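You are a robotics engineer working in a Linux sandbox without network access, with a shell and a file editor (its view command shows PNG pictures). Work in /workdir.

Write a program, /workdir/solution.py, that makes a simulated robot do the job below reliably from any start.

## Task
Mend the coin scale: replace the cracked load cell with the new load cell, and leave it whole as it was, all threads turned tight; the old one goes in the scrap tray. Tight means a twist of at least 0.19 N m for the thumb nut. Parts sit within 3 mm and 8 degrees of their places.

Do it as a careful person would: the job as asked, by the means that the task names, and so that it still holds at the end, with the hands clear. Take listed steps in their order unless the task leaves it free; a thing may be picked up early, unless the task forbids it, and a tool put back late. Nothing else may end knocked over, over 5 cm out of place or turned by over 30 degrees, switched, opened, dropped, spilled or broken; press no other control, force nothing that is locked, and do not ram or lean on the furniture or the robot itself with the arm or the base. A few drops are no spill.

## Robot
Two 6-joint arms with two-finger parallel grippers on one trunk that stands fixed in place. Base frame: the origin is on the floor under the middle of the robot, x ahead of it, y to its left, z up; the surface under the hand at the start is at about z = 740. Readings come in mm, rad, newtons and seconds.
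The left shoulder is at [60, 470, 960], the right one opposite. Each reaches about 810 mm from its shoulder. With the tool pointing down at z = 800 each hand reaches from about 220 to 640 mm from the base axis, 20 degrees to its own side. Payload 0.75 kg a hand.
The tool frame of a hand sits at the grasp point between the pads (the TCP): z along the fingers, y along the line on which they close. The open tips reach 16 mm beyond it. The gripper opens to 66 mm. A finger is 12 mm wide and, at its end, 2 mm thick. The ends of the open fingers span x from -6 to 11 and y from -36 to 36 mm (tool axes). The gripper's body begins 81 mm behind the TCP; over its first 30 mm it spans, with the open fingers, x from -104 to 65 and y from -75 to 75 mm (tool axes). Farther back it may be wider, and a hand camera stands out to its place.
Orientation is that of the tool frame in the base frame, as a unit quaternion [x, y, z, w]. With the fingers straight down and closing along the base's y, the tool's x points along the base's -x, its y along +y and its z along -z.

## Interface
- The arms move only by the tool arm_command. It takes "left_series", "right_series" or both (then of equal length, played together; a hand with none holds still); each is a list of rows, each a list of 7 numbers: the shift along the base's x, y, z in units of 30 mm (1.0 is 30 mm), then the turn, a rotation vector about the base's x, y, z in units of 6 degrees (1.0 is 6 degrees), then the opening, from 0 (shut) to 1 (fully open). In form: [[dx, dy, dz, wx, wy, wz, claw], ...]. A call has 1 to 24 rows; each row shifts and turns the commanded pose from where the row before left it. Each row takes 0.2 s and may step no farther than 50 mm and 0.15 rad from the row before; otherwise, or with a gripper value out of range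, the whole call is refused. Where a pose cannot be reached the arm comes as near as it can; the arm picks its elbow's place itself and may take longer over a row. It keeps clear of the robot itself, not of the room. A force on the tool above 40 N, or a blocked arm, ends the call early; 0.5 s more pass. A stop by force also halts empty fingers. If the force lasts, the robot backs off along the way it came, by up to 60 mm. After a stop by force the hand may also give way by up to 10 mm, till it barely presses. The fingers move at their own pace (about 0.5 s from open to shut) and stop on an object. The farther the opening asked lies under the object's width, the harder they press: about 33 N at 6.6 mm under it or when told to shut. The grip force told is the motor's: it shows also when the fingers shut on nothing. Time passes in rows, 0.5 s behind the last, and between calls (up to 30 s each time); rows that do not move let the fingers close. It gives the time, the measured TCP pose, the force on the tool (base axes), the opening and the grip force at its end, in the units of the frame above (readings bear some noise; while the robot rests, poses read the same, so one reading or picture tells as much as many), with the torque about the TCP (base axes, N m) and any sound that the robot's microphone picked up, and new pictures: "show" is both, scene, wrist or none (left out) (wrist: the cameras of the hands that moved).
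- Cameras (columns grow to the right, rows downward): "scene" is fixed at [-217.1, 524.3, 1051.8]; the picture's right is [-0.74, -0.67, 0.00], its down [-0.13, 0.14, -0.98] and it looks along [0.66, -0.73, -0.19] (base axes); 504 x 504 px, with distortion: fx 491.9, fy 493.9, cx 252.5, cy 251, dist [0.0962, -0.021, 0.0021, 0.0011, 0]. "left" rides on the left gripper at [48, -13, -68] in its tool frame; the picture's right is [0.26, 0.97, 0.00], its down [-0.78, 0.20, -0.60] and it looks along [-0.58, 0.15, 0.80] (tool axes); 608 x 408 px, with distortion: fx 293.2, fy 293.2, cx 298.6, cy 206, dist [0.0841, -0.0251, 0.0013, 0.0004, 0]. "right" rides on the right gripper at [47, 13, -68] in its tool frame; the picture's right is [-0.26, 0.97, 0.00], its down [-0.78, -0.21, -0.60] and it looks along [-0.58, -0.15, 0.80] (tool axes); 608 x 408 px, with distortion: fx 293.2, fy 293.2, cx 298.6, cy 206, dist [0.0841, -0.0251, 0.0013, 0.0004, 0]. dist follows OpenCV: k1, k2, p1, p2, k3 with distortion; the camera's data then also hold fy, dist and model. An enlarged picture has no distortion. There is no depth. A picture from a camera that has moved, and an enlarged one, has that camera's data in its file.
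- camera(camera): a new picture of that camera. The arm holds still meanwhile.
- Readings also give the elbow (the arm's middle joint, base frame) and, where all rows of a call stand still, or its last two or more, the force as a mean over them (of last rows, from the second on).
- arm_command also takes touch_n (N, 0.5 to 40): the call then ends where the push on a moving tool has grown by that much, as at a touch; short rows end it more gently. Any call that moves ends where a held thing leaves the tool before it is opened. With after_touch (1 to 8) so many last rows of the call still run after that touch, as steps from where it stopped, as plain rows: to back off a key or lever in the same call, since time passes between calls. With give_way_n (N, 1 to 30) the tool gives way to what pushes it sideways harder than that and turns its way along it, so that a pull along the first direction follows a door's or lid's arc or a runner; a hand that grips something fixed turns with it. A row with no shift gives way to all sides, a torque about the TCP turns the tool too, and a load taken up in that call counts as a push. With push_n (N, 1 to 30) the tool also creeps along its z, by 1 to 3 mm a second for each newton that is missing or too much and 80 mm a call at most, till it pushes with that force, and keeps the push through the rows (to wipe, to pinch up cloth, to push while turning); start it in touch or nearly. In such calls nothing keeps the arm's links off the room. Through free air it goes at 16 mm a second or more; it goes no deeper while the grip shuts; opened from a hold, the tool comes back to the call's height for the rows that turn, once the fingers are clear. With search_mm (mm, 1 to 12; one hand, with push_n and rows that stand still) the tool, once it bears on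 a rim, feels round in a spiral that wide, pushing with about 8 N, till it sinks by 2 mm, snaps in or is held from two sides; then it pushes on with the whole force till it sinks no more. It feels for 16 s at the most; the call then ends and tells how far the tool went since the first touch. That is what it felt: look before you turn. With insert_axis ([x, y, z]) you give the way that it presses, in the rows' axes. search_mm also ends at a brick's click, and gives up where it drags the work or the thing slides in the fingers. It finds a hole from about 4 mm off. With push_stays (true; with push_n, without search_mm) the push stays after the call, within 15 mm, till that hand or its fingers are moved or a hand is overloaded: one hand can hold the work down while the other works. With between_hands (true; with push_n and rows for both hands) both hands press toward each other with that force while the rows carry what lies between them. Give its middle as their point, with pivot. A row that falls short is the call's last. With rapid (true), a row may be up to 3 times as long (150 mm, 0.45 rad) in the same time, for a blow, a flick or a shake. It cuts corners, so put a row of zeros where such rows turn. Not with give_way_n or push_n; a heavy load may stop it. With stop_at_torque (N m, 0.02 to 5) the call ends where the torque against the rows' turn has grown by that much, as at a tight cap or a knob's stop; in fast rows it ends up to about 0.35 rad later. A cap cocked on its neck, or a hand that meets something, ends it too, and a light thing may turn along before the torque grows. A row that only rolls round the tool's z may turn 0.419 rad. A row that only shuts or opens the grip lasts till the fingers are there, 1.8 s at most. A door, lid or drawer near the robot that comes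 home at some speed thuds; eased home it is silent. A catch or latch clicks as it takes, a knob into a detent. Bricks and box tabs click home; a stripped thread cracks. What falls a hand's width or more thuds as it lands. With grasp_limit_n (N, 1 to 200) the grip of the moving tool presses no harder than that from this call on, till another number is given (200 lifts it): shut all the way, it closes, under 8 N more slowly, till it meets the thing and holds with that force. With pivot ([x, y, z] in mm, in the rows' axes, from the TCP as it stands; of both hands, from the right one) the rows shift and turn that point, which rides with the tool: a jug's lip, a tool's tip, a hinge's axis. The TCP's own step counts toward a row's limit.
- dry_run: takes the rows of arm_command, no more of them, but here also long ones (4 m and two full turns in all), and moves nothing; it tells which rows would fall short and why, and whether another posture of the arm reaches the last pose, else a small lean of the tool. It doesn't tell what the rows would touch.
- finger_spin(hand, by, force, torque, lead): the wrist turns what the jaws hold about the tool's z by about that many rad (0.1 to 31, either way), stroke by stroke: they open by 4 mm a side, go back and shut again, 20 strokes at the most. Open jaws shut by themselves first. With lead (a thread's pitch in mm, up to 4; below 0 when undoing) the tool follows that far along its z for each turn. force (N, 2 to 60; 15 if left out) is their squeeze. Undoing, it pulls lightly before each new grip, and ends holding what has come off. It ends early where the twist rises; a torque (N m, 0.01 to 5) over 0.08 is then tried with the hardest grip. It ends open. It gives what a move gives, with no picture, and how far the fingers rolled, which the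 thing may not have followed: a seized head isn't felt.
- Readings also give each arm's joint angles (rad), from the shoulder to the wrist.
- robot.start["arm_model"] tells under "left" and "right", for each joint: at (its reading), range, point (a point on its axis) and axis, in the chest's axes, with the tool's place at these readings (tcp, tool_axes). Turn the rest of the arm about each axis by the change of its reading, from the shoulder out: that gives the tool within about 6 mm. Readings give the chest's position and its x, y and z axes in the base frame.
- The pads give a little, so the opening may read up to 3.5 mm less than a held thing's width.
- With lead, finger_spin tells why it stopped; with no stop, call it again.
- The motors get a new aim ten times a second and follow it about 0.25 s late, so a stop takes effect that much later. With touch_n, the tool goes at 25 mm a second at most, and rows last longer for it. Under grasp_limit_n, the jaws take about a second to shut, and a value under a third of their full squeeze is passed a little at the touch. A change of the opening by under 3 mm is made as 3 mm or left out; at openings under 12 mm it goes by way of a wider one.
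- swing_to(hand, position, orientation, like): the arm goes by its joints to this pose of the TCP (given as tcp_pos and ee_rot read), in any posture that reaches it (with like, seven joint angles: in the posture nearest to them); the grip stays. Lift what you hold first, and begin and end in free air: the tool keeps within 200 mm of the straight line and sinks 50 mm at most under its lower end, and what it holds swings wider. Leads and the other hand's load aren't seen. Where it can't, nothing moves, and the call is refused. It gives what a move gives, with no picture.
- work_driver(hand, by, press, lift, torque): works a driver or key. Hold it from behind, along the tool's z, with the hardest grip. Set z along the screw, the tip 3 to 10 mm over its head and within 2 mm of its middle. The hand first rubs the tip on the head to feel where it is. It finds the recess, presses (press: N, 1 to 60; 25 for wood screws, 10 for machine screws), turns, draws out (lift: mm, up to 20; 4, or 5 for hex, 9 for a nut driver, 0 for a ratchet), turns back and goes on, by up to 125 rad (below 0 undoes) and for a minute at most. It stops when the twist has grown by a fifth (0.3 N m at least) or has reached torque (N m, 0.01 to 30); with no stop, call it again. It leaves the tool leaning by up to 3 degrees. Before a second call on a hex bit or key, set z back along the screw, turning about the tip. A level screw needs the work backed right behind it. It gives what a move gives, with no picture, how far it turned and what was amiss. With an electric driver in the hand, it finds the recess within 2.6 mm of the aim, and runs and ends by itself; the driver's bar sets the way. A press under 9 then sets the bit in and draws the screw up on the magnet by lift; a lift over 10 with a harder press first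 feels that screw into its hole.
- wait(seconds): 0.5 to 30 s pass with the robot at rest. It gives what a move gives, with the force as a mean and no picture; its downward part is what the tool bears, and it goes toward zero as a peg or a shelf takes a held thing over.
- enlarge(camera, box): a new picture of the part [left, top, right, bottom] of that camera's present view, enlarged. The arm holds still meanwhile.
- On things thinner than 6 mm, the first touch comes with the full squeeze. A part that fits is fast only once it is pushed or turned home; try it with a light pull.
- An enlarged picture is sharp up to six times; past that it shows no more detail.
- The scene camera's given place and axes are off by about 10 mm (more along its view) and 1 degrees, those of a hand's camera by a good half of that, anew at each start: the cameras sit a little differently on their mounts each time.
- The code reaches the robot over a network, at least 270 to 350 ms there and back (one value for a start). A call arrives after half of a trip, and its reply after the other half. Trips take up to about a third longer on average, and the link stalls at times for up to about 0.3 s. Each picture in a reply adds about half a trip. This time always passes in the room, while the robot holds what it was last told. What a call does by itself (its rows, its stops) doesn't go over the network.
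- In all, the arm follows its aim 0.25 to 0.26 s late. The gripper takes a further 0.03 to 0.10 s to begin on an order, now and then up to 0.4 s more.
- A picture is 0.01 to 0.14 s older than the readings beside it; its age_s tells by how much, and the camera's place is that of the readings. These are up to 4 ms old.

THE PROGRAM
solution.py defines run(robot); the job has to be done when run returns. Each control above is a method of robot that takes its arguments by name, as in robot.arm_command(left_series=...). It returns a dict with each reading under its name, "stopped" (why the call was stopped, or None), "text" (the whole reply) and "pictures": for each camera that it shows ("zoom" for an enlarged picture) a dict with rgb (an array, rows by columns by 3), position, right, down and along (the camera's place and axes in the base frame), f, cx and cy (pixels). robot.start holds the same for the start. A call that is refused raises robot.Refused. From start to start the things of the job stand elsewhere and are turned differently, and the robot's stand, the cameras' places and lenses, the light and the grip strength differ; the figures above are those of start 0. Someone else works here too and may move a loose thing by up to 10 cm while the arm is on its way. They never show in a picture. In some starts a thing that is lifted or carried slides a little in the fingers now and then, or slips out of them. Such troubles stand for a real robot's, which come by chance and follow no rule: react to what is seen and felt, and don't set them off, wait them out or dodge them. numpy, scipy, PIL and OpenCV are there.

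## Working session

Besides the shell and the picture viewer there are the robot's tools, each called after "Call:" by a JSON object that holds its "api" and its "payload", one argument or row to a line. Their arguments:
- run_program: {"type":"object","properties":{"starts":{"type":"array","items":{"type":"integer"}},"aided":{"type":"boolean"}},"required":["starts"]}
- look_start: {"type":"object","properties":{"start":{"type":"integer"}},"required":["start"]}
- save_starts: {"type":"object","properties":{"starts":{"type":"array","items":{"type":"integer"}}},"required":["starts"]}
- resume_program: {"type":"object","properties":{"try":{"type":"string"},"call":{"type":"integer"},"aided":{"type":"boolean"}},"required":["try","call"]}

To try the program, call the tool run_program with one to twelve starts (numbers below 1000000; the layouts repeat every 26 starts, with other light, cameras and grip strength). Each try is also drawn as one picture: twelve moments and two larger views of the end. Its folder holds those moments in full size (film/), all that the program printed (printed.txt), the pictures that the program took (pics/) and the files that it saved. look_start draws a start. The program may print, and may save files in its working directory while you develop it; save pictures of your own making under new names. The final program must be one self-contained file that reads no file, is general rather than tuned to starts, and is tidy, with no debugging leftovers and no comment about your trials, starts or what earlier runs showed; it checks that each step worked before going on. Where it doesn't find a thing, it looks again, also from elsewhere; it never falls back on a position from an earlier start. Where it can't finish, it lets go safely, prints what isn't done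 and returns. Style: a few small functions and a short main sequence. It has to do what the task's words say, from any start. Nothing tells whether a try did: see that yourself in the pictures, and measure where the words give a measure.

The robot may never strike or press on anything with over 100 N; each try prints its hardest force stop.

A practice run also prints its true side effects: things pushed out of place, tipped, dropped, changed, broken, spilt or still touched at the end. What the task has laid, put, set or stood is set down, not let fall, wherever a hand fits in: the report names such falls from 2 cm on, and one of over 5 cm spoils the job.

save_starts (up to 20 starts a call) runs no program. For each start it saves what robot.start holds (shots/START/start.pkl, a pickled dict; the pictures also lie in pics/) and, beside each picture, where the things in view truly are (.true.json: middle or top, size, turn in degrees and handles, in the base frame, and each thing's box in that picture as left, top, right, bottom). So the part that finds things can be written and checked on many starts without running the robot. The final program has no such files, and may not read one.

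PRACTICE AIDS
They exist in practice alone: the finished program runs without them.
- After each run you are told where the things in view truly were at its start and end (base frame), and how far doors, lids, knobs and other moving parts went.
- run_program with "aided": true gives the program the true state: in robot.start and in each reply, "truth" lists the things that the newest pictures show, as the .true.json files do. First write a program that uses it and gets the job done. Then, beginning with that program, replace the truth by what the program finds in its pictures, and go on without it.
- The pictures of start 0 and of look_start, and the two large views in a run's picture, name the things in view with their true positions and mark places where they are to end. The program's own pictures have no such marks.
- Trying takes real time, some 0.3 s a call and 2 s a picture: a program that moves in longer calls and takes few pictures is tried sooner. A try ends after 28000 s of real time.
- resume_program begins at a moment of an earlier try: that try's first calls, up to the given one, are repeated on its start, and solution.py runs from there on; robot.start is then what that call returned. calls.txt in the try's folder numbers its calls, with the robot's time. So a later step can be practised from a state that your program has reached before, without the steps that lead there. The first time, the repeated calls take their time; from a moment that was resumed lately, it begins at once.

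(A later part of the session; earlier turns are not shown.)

```bash
cd /workdir && ls && wc -l src/*.py && cat src/60_skills.py
```

```text
dev
exp
old
pics
runs
shots
solution.py
src
start0
tmp
tools
  163 src/10_geometry.py
   49 src/20_models.py
  202 src/30_photo.py
  246 src/40_arm.py
  313 src/50_bench.py
  378 src/60_skills.py
  138 src/70_nuts.py
  110 src/80_main.py
 1599 total
# ---------------------------------------------------------------- planning a grip and a way

LEANS, STEEP = (0, 8, -8, 16, -16, 24, -24, 30, -30), (35, -35, 40, -40, 45, -45, 50, -50, 55, -55)


def clashes(bench, arm, T, width, but=(), tight=False):
    """Whether the hand at this pose would touch the table, a thing, the robot's stand or what stands behind."""
    for part, margin in ((fingers(min(width, 66)), 1.5 - 2.5 * tight), (PALM, 6 - 3 * tight)):
        points = carry(T, part.points)
        x, _, z = carry(inv(arm.base), points).T
        if over_ground(points).min() < 5 * min(margin, 0) or BEHIND.holds(points, -45 * tight) or any((x < 200) & (z < 850)):
            return True
        if any(part.touches(shape, inv(T) @ P, margin) for shape, P in bench.obstacles(but)):
            return True
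    return False


def leeway(bench, arm, thing, grip, place):
    """By how much the fingers can open round the thing at that place; 0 where they do not fit."""
    for spare in (14, 7):
        if not clashes(bench, arm, place @ grip, thing.across(grip) + spare, [thing], spare < 14):
            return spare
    return 0


def grip_on(thing, yaw, y, lean, rest=SAME):
    """The tool's pose in the thing's axes, when that lies in one of its rests."""
    T, spot = upright(0, 0, 0, yaw, lean), carry(rest @ thing.middle, (0, y, 0))
    low = thing.low if tilt_of(rest) < 45 else max(1.5, spot[2] - 6)
    return inv(rest) @ at(*(spot - carry(T, (0, 0, 12)))[:2], low - carry(T, FINGER[:2])[:, 2].min()) @ T


def grips_on(thing, start, leans):
    """The (cost, grip) that suit a thing as it lies at start."""
    rest = max(thing.resting(UPRIGHT + TOPPLED + ON_END), key=lambda T: T[2, :3] @ start[2, :3])
    for lean, (cost, yaw, y), turn in product(leans, thing.holds, (0, 90) if abs(rest[2, 1]) > 0.5 else (0,)):
        grip = grip_on(thing, yaw + turn, y, lean, rest)
        if thing.face(grip[:3, 1]) @ grip[:3, 1] > 0.99:
            T = start @ grip
            yield cost + (180 - tilt_of(T)) / 10 + 5 * abs(T[2, 1]), grip


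def grip_cost(bench, arm, thing, grip, place):
    """What it costs to hold the thing at a place, and above it; inf where the arm cannot."""
    T = place @ grip
    if T[2, 2] > -0.55 or abs(T[2, 1]) > 0.6:
        return np.inf
    strain = arm.strain(raised(T, min(45, max(20, 88 - place[2, 3]))))
    return strain + {14: 0, 7: 5, 0: np.inf}[leeway(bench, arm, thing, grip, place)] if strain < np.inf else np.inf


def best_place(bench, arm, thing, grip, places, limit=np.inf):
    """The cheapest (cost, pose) of the places, given alike, for this grip; its cost has to stay under limit."""
    best = np.inf, None
    for extra, place in sorted(places, key=lambda p: p[0]):
        if extra >= min(limit, best[0]):
            break
        best = min(best, (extra + grip_cost(bench, arm, thing, grip, place), place), key=lambda p: p[0])
    return best


def plan(bench, thing, start, places, leans=LEANS):
    """The best (cost, arm, grip, place) to take a thing from start to one of the places."""
    best, least = (np.inf, None, None, None), min((cost for cost, _ in places), default=np.inf)
    for (cost, grip), arm in product(sorted(grips_on(thing, start, leans), key=lambda g: g[0]), bench.arms):
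        if cost + least < best[0]:
            cost += grip_cost(bench, arm, thing, grip, start)
        if cost + least < best[0]:
            extra, place = best_place(bench, arm, thing, grip, places, best[0] - cost)
            best = min(best, (cost + extra, arm, grip, place), key=lambda p: p[0])
    return best


def free_places(bench, thing, yaws, turns=UPRIGHT):
    """The poses on the board, after these turns, that leave room for the thing and the fingers."""
    free, places = bench.free.astype(np.uint8), []
    for shape, P in bench.obstacles([thing]):
        cv2.fillConvexPoly(free, cv2.convexHull(bench.cells(carry(P, shape.points))[:, ::-1].copy()), 0)
    for T in (at(yaw=yaw) @ rest for yaw, rest in product(yaws, thing.resting(turns))):
        half = np.abs(carry(T, thing.shape.points)[:, :2]).max(0)
        size = 2 * ((half + np.where(half < 29, 20, 10)) // 4).astype(int) + 1
        room = cv2.erode(free, np.ones(size, np.uint8), borderType=cv2.BORDER_CONSTANT, borderValue=0) > 0
        places += [at(*point) @ T for point in bench.CELLS[::2, ::2][room[::2, ::2]]]
    return places


def off_middle(bench, place):
    """How far a place is from the stretch before the scale where the hands pass things on; 1 at its rim."""
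    x, y, _ = place[:3, 3] - (-135, bench.arms[0].base[1, 3], 0)
    return max(abs(x) / 70, abs(y) / 160)


def parking(bench, thing, yaws, turns=UPRIGHT):
    """Free places with their cost: best close by, and out of the way."""
    return [(norm(place[:2, 3]) / 200 + 4 * (off_middle(bench, place) < 1), place)
            for place in free_places(bench, thing, yaws, turns)]


def halfway(bench, thing, turns):
    """A few free places in the stretch where the hands pass things on."""
    return [place for yaw, turn in product(range(0, 360, 30), turns) for place in sorted(
        free_places(bench, thing, [yaw], [turn]), key=lambda T: off_middle(bench, T))[:160:20 * len(turns)]]


def route(bench, thing, places):
    """A plan for the whole way, else for a part after which another grip goes on; and whether it is whole.

    A toppled thing is stood on its end, and from there laid down upright."""
    cost, *whole = plan(bench, thing, thing.pose, places)
    if cost < 7:
        return *whole, True
    for turns, leans in ((UPRIGHT, LEANS), (ON_END, STEEP), (ON_END, LEANS), (TOPPLED, STEEP)):
        goals = places[::len(places) // 30 + 1]
        places = [(plan(bench, thing, place, goals, leans)[0], place) for place in halfway(bench, thing, turns)]
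        detour, *part = plan(bench, thing, thing.pose, places, LEANS + STEEP)
        if min(cost, detour) < np.inf:
            return (*whole, True) if cost < detour + 2 else (*part, False)
    thing.lose('lies where neither hand can move it')


def hand_points(bench, arm):
    """Points on the hand and its load, in the tool's axes."""
    hand = fingers(round(max(arm.width, arm.opening)))
    return np.vstack([hand.points, *hand.corners, PALM.points] + [carry(t.pose, t.shape.points) for t in bench.load(arm)])


def check_grip(arm, thing):
    if abs(arm.width - thing.width + 0.6) > 2.5:
        thing.lose('is not in the fingers')


def check_move(bench, arm, stop):
    """A move has to run to its end, with the load still in the hand."""
    for thing in bench.load(arm):
        check_grip(arm, thing)
    if stop:
        raise Trouble(f'the {arm.name} hand was stopped on its way')


def go(bench, arm, *goals, **options):
    check_move(bench, arm, arm.move(*goals, **options))


def arch(bench, arm, way):
    """The poses of a way, raised so that the hand and its load pass over all that lies along it."""
    boxes = np.array([(c.min(0), c.max(0)) for shape, P in bench.obstacles() for c in (carry(P, c) for c in shape.corners)])
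    hand, least, heights = hand_points(bench, arm), 18 if bench.load(arm) else 38, []
    for T in way:
        points = carry(T, hand)
        over = ((points[:, None, :2] > boxes[:, 0, :2] - 20) & (points[:, None, :2] < boxes[:, 1, :2] + 20)).all(2)
        heights.append(T[2, 3] + max(0, ((over * boxes[:, 1, 2]).max(1).clip(least) + 12 - points[:, 2]).max()))
    heights = np.minimum(np.maximum.accumulate(heights), np.maximum.accumulate(heights[::-1])[::-1])
    apart = np.abs(np.subtract.outer(*[np.arange(len(way))] * 2))
    return [raised(T, z - T[2, 3]) for T, z in zip(way, (heights - 15 * (apart - 1).clip(0)).max(1))]


def travel(bench, arm, goal):
    """Go up, across and down to a pose; slowly and low with a load."""
    for other in bench.arms:
        if other is not arm:
            rest(other)
    start, pace = arm.now, 22 if bench.load(arm) else 30
    if norm(gap(start, goal)[:2]) < 15 and norm(gap(start, goal)[3:]) < 10:
        return go(bench, arm, goal)
    way = arch(bench, arm, [start] + arm.line(start, goal, pace))
    way = arm.line(start, way[0], pace) + way[1:-1] + arm.line(way[-1], goal, pace)
    check_move(bench, arm, arm.follow([arm.solve(T) for T in way]))


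# ---------------------------------------------------------------- taking and setting down

def above(thing, T, clearance):
    """The tool's pose T, drawn up along the pads till the fingertips are that far above the thing."""
    up, P = UP - T[2, 1] * T[:3, 1], thing.pose @ thing.middle
    rise = P[2, 3] + np.abs(P[2, :3]) @ thing.size / 2 + clearance - carry(T, FINGER[:2])[:, 2].min()
    return pose(up * rise / up[2]) @ T


def reach_for(bench, arm, thing, grip, spot):
    """Bring the open fingers round a thing, which spot finds anew in each picture."""
    thing.width = thing.across(grip)
    arm.opening = min(66, thing.width + max(7, leeway(bench, arm, thing, grip, thing.pose)))
    travel(bench, arm, above(thing, thing.pose @ grip, 16))
    for clearance in (5, None):
        spot(bench.look(arm))
        goal = above(thing, thing.pose @ grip, clearance) if clearance else thing.pose @ grip
        go(bench, arm, arm.run_up(goal), goal, pace=12)
        arm.trim(goal, 2 if clearance else 1.5, 3 if clearance else 1.8)


def check_hold(bench, arm, thing):
    """See how the thing sits in the fingers now; gives the picture."""
    check_grip(arm, thing)
    photo = bench.look(arm)
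    if not bench.spot(arm, photo, thing, thing.squared(), HELD, 12):
        bench.spot(arm, photo, thing, thing.squared(), SLID, 50)
    if thing.shape is NUT:
        bench.spot(arm, arm.close_up(photo, (thing.pose @ thing.middle)[:3, 3]), thing, thing.squared(), HELD, 24)
    return photo


def draw_up(bench, arm, thing, height):
    """Draw the held thing straight up; one that holds the hand back is given up."""
    goal = raised(arm.now, height)
    go(bench, arm, goal, pace=6, free=False)
    if gap(arm.now, goal)[2] > 5 and arm.push < -8:
        thing.lose('is caught')
    check_hold(bench, arm, thing)


def lift(bench, arm, thing):
    """Take the gripped thing off whatever it sits on."""
    check_grip(arm, thing)
    thing.pose, thing.holder, thing.seated = inv(arm.now) @ thing.pose, arm, False
    thing.pose = thing.squared()
    draw_up(bench, arm, thing, thing.depth + 12)


def take(bench, arm, thing, grip):
    reach_for(bench, arm, thing, grip, lambda photo: thing.seated or bench.spot_lying(arm, photo, thing))
    arm.open(0)
    lift(bench, arm, thing)


def release(bench, arm, thing):
    """Let go and back off; gives a picture from there."""
    check_grip(arm, thing)
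    spare = np.clip(leeway(bench, arm, thing, inv(thing.pose), arm.now @ thing.pose), 7, 12)
    thing.pose, thing.holder = arm.now @ thing.pose, None
    arm.move(above(thing, arm.now, 14), pace=15, opening=thing.width + spare)
    return bench.look(arm)


def hover(bench, arm, thing, place, height):
    travel(bench, arm, raised(place, height) @ inv(thing.pose))
    return check_hold(bench, arm, thing)


def lower(bench, arm, thing, place):
    goal = raised(place, -3) @ inv(thing.pose)
    arm.move(arm.run_up(raised(goal, 5)), goal, pace=10, free=False)
    bench.spot_lying(arm, release(bench, arm, thing), thing)


def set_down(bench, arm, thing, place):
    hover(bench, arm, thing, place, 30)
    if bench.free[tuple(bench.cells(carry(place, thing.shape.points)).T)].mean() < 0.8:
        raise Trouble(f'the place for the {thing.name} is taken')
    lower(bench, arm, thing, place)


def park(bench, arm, thing, yaws=(0, 180, 90, -90)):
    """Set a held thing down on a free place, upright where the grip allows."""
    for turns in (UPRIGHT, ON_END, TOPPLED):
        place = best_place(bench, arm, thing, inv(thing.pose), parking(bench, thing, yaws, turns))[1]
        if place is not None:
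            return set_down(bench, arm, thing, place)
    raise Trouble(f'there is no room for the {thing.name}')


def lay_in_tray(bench, arm, thing, place):
    within = inv(levelled(bench.tray.pose)) @ place
    bench.spot_lying(arm, hover(bench, arm, thing, place, 42), bench.tray)
    place = levelled(bench.tray.pose) @ within
    go(bench, arm, raised(place, 42) @ inv(thing.pose))
    lower(bench, arm, thing, place)


def bring(bench, thing, places, put=set_down):
    """Take a thing to the best of the places, in several goes where one grip does not do."""
    for _ in range(5):
        arm, grip, place, whole = route(bench, thing, places)
        take(bench, arm, thing, grip)
        if whole:
            return put(bench, arm, thing, place)
        set_down(bench, arm, thing, place)
    raise Trouble(f'the {thing.name} did not get to its place')


# ---------------------------------------------------------------- looking for a lost thing

def lookouts(bench, arm, point, distance):
    """Poses all round a point from which the arm's camera sees it between the open fingers."""
    back, poses = pose((0.44 * distance - 48, 0, 68 - 0.9 * distance)), []
    for yaw in range(0, 360, 30):
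        poses += islice((T for T in (upright(*point, yaw, lean) @ back for lean in (-10, 5, 20, 35))
                         if arm.strain(T) < 3 and not clashes(bench, arm, raised(T, -15), 66)), 1)
    return poses


def look_round(bench, point, distance):
    """Pictures of a point from three sides, by the arm that gets round it best."""
    arm, poses = max(((arm, lookouts(bench, arm, point, distance)) for arm in bench.arms), key=lambda choice: len(choice[1]))
    sights = []
    for T in sorted(poses[::max(1, len(poses) // 3)][:3], key=lambda T: arm.solve(T)[5]):
        arm.opening = 66
        travel(bench, arm, T)
        sights.append(bench.sight(arm))
    return sights


def search(bench, thing):
    """Look for a lost thing round the place where it was, then farther and farther off, and again from close by."""
    turns = UPRIGHT if thing is bench.tray else UPRIGHT + TOPPLED + ON_END[:1]
    last = carry(thing.pose, thing.middle[:3, 3])[:2]
    for spot in [last, *sorted(product((-150, -30, 90), range(-320, 321, 160)), key=lambda spot: norm(spot - last))]:
        sights = look_round(bench, (*spot, 20), 240)
        if sights and discover(thing, sights, spot, 170, turns):
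            middle, size = carry(thing.pose, thing.middle[:3, 3]), norm(thing.size)
            if discover(thing, look_round(bench, middle, 115 + 0.6 * size) or sights, middle[:2], size, turns):
                thing.lost = False
                return
    raise Trouble(f'the {thing.name} is nowhere to be seen')


# ---------------------------------------------------------------- fitting a thing on its pins, studs or peg

def off_seat(bench, arm, thing, seat):
    """See how far the held thing is beside its seat, and how far above it."""
    check_hold(bench, arm, thing)
    off = gap(seat, arm.now @ thing.pose)
    return norm(off[:2]), off[2]


def align(bench, arm, thing, seat):
    """Bring a held thing just above the start of its way down onto its seat."""
    goal = raised(seat, thing.depth + 4) @ inv(thing.pose)
    go(bench, arm, arm.run_up(goal), goal, pace=6)
    for _ in range(4):
        check_hold(bench, arm, thing)
        if arm.trim(raised(seat, thing.depth + 4) @ inv(thing.pose), 0.7, 2.2):
            return


def engage(bench, arm, thing, seat):
    """Press the thing lightly on, and rub it round where it does not drop in; tells whether it has."""
    start = arm.now
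    down = off_seat(bench, arm, thing, seat)[1] - thing.depth + 5
    tries = [[raised(start, -down * t) for t in (0.3, 0.6, 0.8, 1)]]
    for radius in (2, 4):
        spiral = zip(np.r_[np.linspace(radius / 2, radius, 15), 0], np.arange(16) * 0.85)
        tries.append([at(r * np.cos(a), r * np.sin(a), -down) @ arm.nearer(start, 1) for r, a in spiral])
    for goals in tries:
        arm.press(goals)
        beside, height = off_seat(bench, arm, thing, seat)
        if beside > 3.2 or height < thing.depth - 1.7:
            return beside < 3.2
    return False


def push_home(bench, arm, thing, seat):
    """Slide the thing the rest of its way down; tells whether it got there."""
    for _ in range(2):
        arm.move(raised(arm.now, -gap(seat, arm.now @ thing.pose)[2] - 3), pace=4, free=False)
        if off_seat(bench, arm, thing, seat)[1] < 2:
            return True
    return False


def insert(bench, arm, thing, seat):
    """Set a held thing onto its seat. Each try aims nearer the shoulder, since the arm stretches as it presses."""
    for nearer in (0.4, 1, 1.7, 0):
        align(bench, arm, thing, arm.nearer(seat, nearer))
        if engage(bench, arm, thing, seat) and (thing.shape is NUT or push_home(bench, arm, thing, seat)):
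            return
        bench.jolt(0.5)
        draw_up(bench, arm, thing, thing.depth + 12 - gap(seat, arm.now @ thing.pose)[2])
    raise Trouble(f'the {thing.name} did not go onto its seat')


def seat_on(bench, arm, thing, seat):
    """Fit a held thing on its seat, after a last look at the thing that bears it."""
    photo, under = hover(bench, arm, thing, seat, thing.depth + 14), thing.under
    if under and bench.spot(arm, photo, under, under.pose, SEATED):
        under.snug()
    insert(bench, arm, thing, thing.seat)
    if not bench.spot(arm, release(bench, arm, thing), thing, thing.seat, SEATED) or not thing.sits:
        thing.lose('does not sit right')
```

```bash
cd /workdir && cat src/50_bench.py src/80_main.py
```

```text
# ---------------------------------------------------------------- what lies on the bench

# How far a fit may stray from what is expected (mm, degrees): in the tool's axes for a held thing, else level.
HELD, SLID = (2.5, 0.4, 2.5, 0.6, 2, 0.6), (10, 0.5, 10, 1, 15, 1)
ON_STUD, SEATED = (0.4, 0.4, 4, 0.5, 0.5, 0.1), (0.8, 0.8, 1.5, 0.7, 0.5, 1.2)
# The turns after which a thing rests on the board.
UPRIGHT, TOPPLED, ON_END = [(0, 0, 0)], [(0, 180, 0), (0, 90, 0), (0, -90, 0)], [(90, 0, 0), (-90, 0, 0)]
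HALF_TURN = [(0, 0, 0), (0, 0, 180)]


class Thing:
    """A loose thing, long along its y; its pose is in the scale's axes, or in the tool's while an arm holds it.

    It looks the same after the turns in twins. It is gripped at one of its holds (cost, yaw, y) with the
    fingertips at the height low, and slides by depth onto its seat, which lies at mount on the thing
    under it, or on the scale."""

    def __init__(self, name, colour, shape, size, twins, holds=(), low=0, depth=0, mount=SAME, under=None):
        self.name, self.shape, self.size, self.colour = name, shape, np.array(size), colour
        self.mark = LABELS if shape is CELL else shape.points
        self.holds, self.low, self.depth, self.mount, self.under = holds, low, depth, mount, under
        self.pose, self.seated, self.lost, self.width, self.holder = self.seat, True, False, size[0], None
        self.middle, self.blur = at(z=size[2] / 2), 2.5 + norm(size) / 40
        self.twins = [self.middle @ pose(turn=turn) @ inv(self.middle) for turn in twins]

    @property
    def seat(self):
        return (self.under.pose if self.under.seated else self.under.seat) @ self.mount if self.under else self.mount

    @property
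    def sits(self):
        return (np.abs(gap(self.seat, self.pose)) < [3, 3, 2.8, 6, 6, 6]).all()

    def snug(self):
        """Put its pose right for a thing on its seat, which leaves it play only sideways and in yaw."""
        off = six(inv(self.seat) @ self.pose)
        self.pose, self.seated = self.seat @ at(off[0], yaw=off[5]), True

    def lose(self, why):
        self.pose = self.holder.now @ self.pose if self.holder else self.pose
        self.holder, self.seated, self.lost = None, False, True
        raise Trouble(f'the {self.name} {why}')

    def height(self, P):
        """How far it is off the ground at the pose P."""
        return over_ground(carry(P, np.vstack(self.shape.corners))).min()

    def across(self, grip):
        return self.size[np.abs(grip[:3, 1]).argmax()]

    def resting(self, turns):
        """Its poses on the board after these turns."""
        return [at(z=np.abs(T[2, :3]) @ self.size / 2) @ T @ inv(self.middle) for T in (pose(turn=t) for t in turns)]

    def face(self, direction):
        """The normal of its face that is nearest to a direction, both in its own axes."""
        normal = direction * (np.abs(direction) == np.abs(direction).max())
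        normal = direction * [1, 1, 0] if self.shape is NUT and not normal[2] else normal
        return normal / norm(normal)

    def slant(self, axis):
        """The turn, in the outer axes, that would set one of its faces square to that axis."""
        turn = np.cross(self.pose[:3, :3] @ self.face(self.pose[axis, :3]), SAME[axis, :3])
        return np.degrees(turn) / np.sinc(norm(turn) / np.pi)

    def squared(self):
        """Its pose in the hand, put right so that it lies flat against both pads."""
        T = self.pose @ self.middle
        return nudged(T, np.r_[0, -T[1, 3], 0, self.slant(1)]) @ inv(self.middle)

    def coloured(self, photo, T, blockers):
        """How much of its mark, as far as the picture shows it, has its colour."""
        points = carry(T, self.mark[~self.shape.hides(inv(T)[:3, 3], self.mark)])
        pixels = photo.project(points)
        u, v = pixels[photo.inside(pixels) & ~hidden(points, blockers)].round().astype(int).T
        near = cv2.dilate(photo.colour(self.colour).astype(np.uint8), np.ones((9, 9), np.uint8))
        return (near[v, u].sum() + 2) / (len(u) + 4)


def sideways(*spots):
    """The holds across a thing at these (cost, y), with the camera on either side."""
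    return [(cost + 0.4 * (yaw > 0), yaw, y) for (cost, y), yaw in product(spots, (-90, 90))]


def upright(x, y, z, yaw=0, lean=0):
    """A tool pose whose camera looks along yaw, with the fingers leaning that way."""
    return at(x, y, z, yaw) @ pose(turn=(0, -lean, 0)) @ DOWN


class Bench:
    CELLS = np.stack(np.meshgrid(np.arange(-188, 100, 4.0), np.arange(-368, 370, 4.0), [0], indexing='ij'), -1)[:, :, 0]

    def __init__(self, robot):
        self.arms = [Arm(robot, 'left'), Arm(robot, 'right')]
        self.free = np.zeros(self.CELLS.shape[:2], bool)
        cell = CELL, (22, 130, 22), UPRIGHT, sideways((0, 22), (0.7, 8), (3, -22), (3, 40)), 5, 10, ON_PINS
        self.old, self.new = Thing('cracked load cell', 'red', *cell), Thing('new load cell', 'green', *cell)
        self.plate = Thing('clamp plate', 'blue', PLATE, (28, 78, 9), HALF_TURN + [(180, 0, 0), (0, 180, 0)],
                           sideways((0, 0), (2, -24), (2, 24)), 2.5, 18, at(0, STUD_Y, 50, 90))
        self.nuts = [Thing('thumb nut', 'brass', NUT, (26, 26, 13), UPRIGHT, [(0, a, 0) for a in range(0, 360, 30)],
                           2.8, 3, at(x, STUD_Y, 58.8)) for x in (-STUD_X, STUD_X)]
        self.carrier = Thing('scoop carrier', 'grey', CARRIER, (30, 60, 20), HALF_TURN,
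                             sideways((0, 0), (2, -18), (2, 18)), 5, 11, ON_CELL, self.new)
        self.scoop = Thing('coin scoop', 'grey', SCOOP, (56, 103, 27.2), HALF_TURN,
                           [(0, 90, -20), (0, -90, 20)] + sideways((2, 0)), 13, 8, ON_CARRIER, self.carrier)
        self.tray = Thing('scrap tray', 'red', TRAY, (100, 190, 30), HALF_TURN)
        self.things = [self.old, self.new, self.plate, *self.nuts, self.carrier, self.scoop, self.tray]
        for thing, y in ((self.new, 200), (self.tray, -200)):
            thing.pose, thing.seated, thing.lost = at(y=y), False, True

    def cells(self, points):
        return ((points[:, :2] - self.CELLS[0, 0, :2]) / 4).round().astype(np.int32)

    def lying(self, but=()):
        return [t for t in self.things if not t.lost and not t.holder and t not in but]

    def obstacles(self, but=()):
        return [(BASE, SAME)] + [(t.shape, t.pose) for t in self.lying(but)]

    def load(self, arm):
        return [t for t in self.things if t.holder is arm]

    def blockers(self, arm, but=(), base=True):
        """What may hide things from this arm's camera, the fingers first."""
        view = arm.view
        return ([(fingers(round(arm.width)), arm.mount, 1.0)] + [(BASE, view, -1)] * base
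                + [(t.shape, arm.mount @ t.pose, 1.5) for t in self.load(arm) if t not in but]
                + [(t.shape, view @ t.pose, 0.3) for t in self.lying(but)])

    def scale(self):
        return joined([(BASE, SAME)] + [(t.shape, t.pose) for t in self.things if t.seated])

    def sight_scale(self, arm, photo, start=None):
        """Correct the arm's errors by the scale as the picture shows it."""
        lever, H = np.eye(6), arm.sensitivity()
        lever[:3, 3:] = -np.radians(skew(arm.now[:3, 3]))
        doubt = np.sqrt(np.diag(inv(lever) @ H @ arm.doubt @ H.T @ inv(lever).T))
        T, share, cover = find(photo, self.scale(), arm.view if start is None else start,
                               self.blockers(arm, [t for t in self.things if t.seated], False),
                               3 * doubt + [2, 2, 2, 0.5, 0.5, 0.5], 8 + 6 * norm(doubt[:3]))
        noise = 9 * lever @ cover @ lever.T + np.diag(np.square([0.1, 0.1, 0.1, 0.05, 0.05, 0.05]))
        return share > 0.5 and arm.learn(inv(T) @ arm.mount, noise)

    def jolt(self, by):
        """Allow for the board having been pushed by about that much."""
        for arm in self.arms:
            arm.doubt[[6, 7, 11], [6, 7, 11]] += np.square([by, by, by / 4])

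    def chart(self, arm, photo):
        """Note which of the board's cells the picture shows bare."""
        points = carry(arm.view, self.CELLS.reshape(-1, 3))
        pixels = photo.project(points)
        index = np.flatnonzero(photo.inside(pixels) & (points[:, 2] > 0.4 * norm(points, axis=1)) & (points[:, 2] < 400))
        u, v = pixels[index].round().astype(int).T
        shown = ~photo.cover(self.blockers(arm))[v, u]
        self.free.flat[index[shown]] = photo.colour('board')[v, u][shown]

    def look(self, arm):
        photo = arm.photo()
        self.sight_scale(arm, photo)
        self.chart(arm, photo)
        return photo

    def spot(self, arm, photo, thing, guess, spread, reach=0):
        """Fit a thing near its guessed pose; tells whether it is there."""
        view, frame = (arm.mount, SAME) if thing.holder else (arm.view, levelled(guess @ thing.middle))
        own, blockers = inv(frame) @ guess, self.blockers(arm, [thing])
        T, share, _ = find(photo, joined([(thing.shape, own)]), view @ frame, blockers, spread, reach)
        thing.pose = inv(view) @ T @ own if share > 0.5 else thing.pose
        return share > 0.5

    def spot_lying(self, arm, photo, thing):
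        """Fit a thing where it was last known to lie, level unless it leans; one that is not there is lost."""
        frame = levelled(thing.pose @ thing.middle)
        slant = thing.slant(2) @ frame[:3, :3]
        leans = np.abs(slant) > 2.5
        guess = frame @ pose(turn=slant * ~leans) @ inv(frame) @ thing.pose
        spread = np.r_[8, 8, 2, 0.6 + 2.4 * leans[:2], 8]
        if not self.spot(arm, photo, thing, guess, spread, 30) or thing.height(thing.pose) < -thing.blur - 4:
            thing.lose('does not lie as it did')

    def sight(self, arm):
        """A new picture, with what it takes to search it later."""
        return self.look(arm), self.blockers(arm), arm.view


# ---------------------------------------------------------------- finding a thing whose place is not known

def guesses(thing, sight, spot, radius, turns):
    """The poses that fit the patches of a thing's colour in a picture, within radius of a spot on the board."""
    photo, blockers, view = sight
    mask = photo.colour(thing.colour) & (norm(photo.ground(view) - spot, axis=2) < radius) & ~photo.cover(blockers[:1])
    near, known = photo.project(carry(view, [(*spot, 10)])), photo.cover(blockers[1:])
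    pixels = blobs(mask & ~known, near, 4) + blobs(mask & known, near, 2)
    spread = (20, 20, 5, 3, 1, 15) if turns is UPRIGHT else [10] * 6
    fits = hunt(photo, view, thing.shape, thing.mark.mean(0), pixels, blockers, spread, thing.resting(turns))
    return [inv(view) @ T for T, share, _ in fits if share > 0.5][:4]


def possible(thing, P, sight):
    """Whether a thing can lie at the pose P: in nothing else, and not in the air."""
    points, others = carry(P, thing.shape.points), [(shape, inv(sight[2]) @ T) for shape, T, _ in sight[1][1:]]
    near, sunk = (thing.height(P) < margin or any(shape.holds(carry(inv(T), points), margin) for shape, T in others)
                  for margin in (10, -thing.blur))
    twin = any(shape is thing.shape and norm(gap(T @ thing.middle, P @ thing.middle)[:3]) < 10 for shape, T in others)
    return near and not sunk and not twin


def weigh(thing, guess, sights, spread):
    """Fit a guessed pose to all the pictures; gives its merit and the pose.

    Edges that are found and the right colour speak for it, missing ones against it."""
    frame = levelled(guess @ thing.middle)
    shape, merit = joined([(thing.shape, inv(frame) @ guess)]), 0
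    F = settle([(photo, shape, blockers, view) for photo, blockers, view in sights], frame, frame, spread, WIDE)[0]
    P = F @ inv(frame) @ guess
    for photo, blockers, view in sights if possible(thing, P, sights[0]) else ():
        T, share, _ = settle([(photo, thing.shape, blockers, SAME)], view @ P, view @ P, [0.7] * 6, (3, 2, 1.4, 1, 1))
        length = photo.outline(thing.shape, T, blockers)[3].sum() * norm(T[:3, 3]) / norm(thing.size) / photo.focus[0]
        merit += (share + 0.2 * thing.coloured(photo, T, blockers) - 0.65) * length
    return merit, P


def discover(thing, sights, spot, radius, turns=UPRIGHT):
    """Search the pictures for a lost thing, resting after one of the turns; tells whether they agree on a pose."""
    poses = [thing.pose, raised(thing.pose, -thing.height(thing.pose)), raised(thing.seat, 3)]
    poses += [P for sight in sights for P in guesses(thing, sight, spot, radius, turns)]
    core, spread = pose(thing.shape.corners[0].mean(0)), (9, 9, 5, 2, 1, 9) if turns is UPRIGHT else (9, 9, 5, 12, 12, 9)
    for _ in range(3):
        merit, P = max((weigh(thing, P, sights, spread) for P in poses), key=lambda fit: fit[0])
        poses = [P @ core @ at(yaw=yaw) @ pose(turn=turn) @ inv(core) for yaw, turn in product((0, 180), turns[:4])]
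    if merit < 0.2:
        return False
    if thing.shape is NUT:
        P = P @ at(yaw=np.degrees(np.arctan2(-P[2, 0], P[2, 1])))
    thing.pose = min((P @ twin for twin in thing.twins), key=lambda T: tilt_of(T) + norm(gap(thing.pose, T)[3:]) / 4)
    return True


# ---------------------------------------------------------------- getting to know the bench

def rest(arm):
    """Take the hand up and out of the other one's way."""
    goal = arm.base @ upright(270, 450 * arm.side, 970, -30 * arm.side)
    if norm(gap(arm.now, goal)[:3]) > 60:
        arm.move(raised(arm.now, max(0, 130 - arm.now[2, 3])), goal, pace=40)


def calibrate_camera(arm):
    """Find the camera's true place on the hand from the fingers in its pictures."""
    views = []
    for width in (15, 40, 66):
        arm.open(width)
        photo = arm.photo()
        views.append((photo, fingers(arm.width, 8), (), SAME))
    told, fits = inv(photo.told) @ arm.forward(arm.q)[0], []
    for depth in range(-24, 25, 6):
        T = at(z=depth) @ told
        shift = scan(*views[-1][:2], T, (), 60, 3)[1]
        T = pose(np.r_[shift * (97 + depth) / photo.focus, 0]) @ T
        fits.append(settle(views, T, told, (6, 6, 6, 0.5, 0.5, 0.5), WIDE))
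    T, share, _ = max(fits, key=lambda fit: fit[1])
    if share > 0.5:
        arm.mount = T
    return share > 0.5


def find_scale(bench, arm):
    """Look for the scale by its blue plate, and move the arm's axes to it."""
    photo = arm.photo()
    blockers = [(fingers(66), arm.mount, 1.0)]
    pixels = blobs(photo.colour('blue') & ~photo.cover(blockers), photo.middle, 10)
    for T, share, _ in hunt(photo, arm.view, bench.scale(), np.array([0, STUD_Y, 57]), pixels, blockers,
                            (30, 30, 30, 6, 6, 10))[:1]:
        if share > 0.6:
            found = inv(arm.view) @ T
            arm.base = inv(at(*found[:2, 3], 0, yaw_of(found))) @ arm.base
            return bench.sight_scale(arm, photo, T)
    return False


def get_bearings(bench, arm):
    calibrated = False
    for x, y, yaw in ((370, 120, -40), (390, 20, 0), (370, 200, -10), (400, 40, -70), (300, 100, -20)):
        arm.move(arm.base @ upright(x, y * arm.side, 970, yaw * arm.side, 5))
        calibrated = calibrated or calibrate_camera(arm)
        if calibrated and find_scale(bench, arm):
            return
    raise Trouble(f'the {arm.name} camera did not find the scale')


def viewpoints(arm):
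    """Poses from which this arm's camera sees its side of the board."""
    poses = [upright(x, y * arm.side, z, yaw * arm.side, lean) for x, y, z, yaw, lean in (
        (-120, 20, 190, 0, -10), (-60, 90, 150, -60, 10), (10, 200, 180, -100, -10), (-30, 230, 220, -30, -10),
        (-140, 220, 230, 0, -10), (-60, 230, 170, -60, 10), (-150, 110, 170, -20, 10))]
    return [T for T in poses if arm.strain(T) < np.inf][:5]


def survey(bench):
    """Let each arm learn its errors, chart the board, and look out for the new cell and the tray."""
    for arm in bench.arms:
        arm.base = at(z=-749)
        rest(arm)
    for arm in bench.arms[::-1]:
        get_bearings(bench, arm)
        sights = []
        for T in viewpoints(arm):
            arm.move(T)
            sights.append(bench.sight(arm))
        rest(arm)
        for thing in (bench.new, bench.tray):
            thing.lost = thing.lost and not discover(thing, sights, (-60, 200 * arm.side), 260)
# ---------------------------------------------------------------- the steps of the job

def on_stud(nut):
    return norm(gap(nut.seat, nut.pose)[:2]) < 3 and nut.pose[2, 3] < STUD_TOP and tilt_of(nut.pose) < 15


def put_aside(bench, thing):
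    if thing.height(thing.pose) > 8 or BASE.touches(thing.shape, thing.pose, 10):
        bring(bench, thing, parking(bench, thing, [yaw_of(thing.seat)]))


def unscrew(bench, nut):
    if not on_stud(nut):
        return put_aside(bench, nut)
    spinner = Spinner(bench, nut)
    spinner.undo()
    park(bench, spinner.arm, nut, spinner.middle + np.array([0, -60, 60]))


def in_tray(bench, cell):
    x, y, z = np.abs(carry(inv(levelled(bench.tray.pose)) @ cell.pose, CELL.corners[0])).max(0)
    return x < 50 and y < 95 and z < 42


def scrap(bench, cell):
    if not in_tray(bench, cell):
        bring(bench, cell, [(0, levelled(bench.tray.pose) @ IN_TRAY @ at(yaw=yaw) @ rest)
                            for yaw, rest in product((0, 180), cell.resting(UPRIGHT + TOPPLED))], lay_in_tray)
    if not in_tray(bench, cell):
        raise Trouble(f'the {cell.name} does not lie in the tray')


def refit(bench, thing):
    if not thing.sits:
        bring(bench, thing, [(0, thing.seat)], seat_on)
    thing.snug()


def screw_on(bench, nut):
    spinner = Spinner(bench, nut)
    if not on_stud(nut):
        spinner.put_on()
    spinner.run_down()


def tighten(bench, *nuts):
    """Tighten the nuts in turn, till one stays put after the other's turn."""
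    spinners = [Spinner(bench, nut) for nut in nuts]
    spinners[0].tighten(SNUG)
    for count in range(1, 7):
        if spinners[count % 2].tighten(TIGHT) < 35 and count > 1:
            break
    if count == 6 or any(abs(spinner.height) > 2.2 for spinner in spinners):
        raise Trouble('the thumb nuts do not sit tight on the plate')
    for nut in nuts:
        nut.seated = True


def lift_off(arm):
    """Open the fingers a little and draw them up."""
    arm.move(raised(arm.now, 30), pace=15, opening=arm.width + 10)


def attempt(bench, step, *things):
    """Do a step; after a trouble, empty the hands, find what is lost and do it again."""
    for count in range(6):
        try:
            for arm in bench.arms if count else ():
                for thing in bench.load(arm):
                    draw_up(bench, arm, thing, 15)
                    park(bench, arm, thing)
                    thing.lost = True
                if arm.now[2, 3] < 130:
                    lift_off(arm)
            for thing in bench.things:
                if thing.lost:
                    search(bench, thing)
            return step(bench, *things)
        except Trouble as trouble:
            print(f'Trouble: {trouble}.')
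    raise Trouble('a step keeps failing')


def withdraw(bench):
    """Set down whatever is still held, and take the hands clear."""
    for arm in bench.arms:
        if bench.load(arm):
            arm.move(raised(arm.now, -carry(arm.now, hand_points(bench, arm))[:, 2].min()), pace=5, touch_n=8)
            lift_off(arm)
        rest(arm)


def run(robot):
    bench = Bench(robot)
    near, far = bench.nuts
    steps = [('take off the scoop', put_aside, bench.scoop), ('take off the carrier', put_aside, bench.carrier),
             ('undo one nut', unscrew, near), ('undo the other nut', unscrew, far),
             ('take off the plate', put_aside, bench.plate), ('scrap the cracked cell', scrap, bench.old),
             ('fit the new cell', refit, bench.new), ('fit the plate', refit, bench.plate),
             ('screw on one nut', screw_on, far), ('screw on the other nut', screw_on, near),
             ('tighten the nuts', tighten, near, far), ('fit the carrier', refit, bench.carrier),
             ('fit the scoop', refit, bench.scoop)]
    try:
        survey(bench)
        while steps:
            attempt(bench, *steps[0][1:])
            del steps[0]
    except (Trouble, robot.Refused) as trouble:
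        print(f'Stopped: {trouble}. Not done:', ', '.join(step[0] for step in steps))
    withdraw(bench)
```

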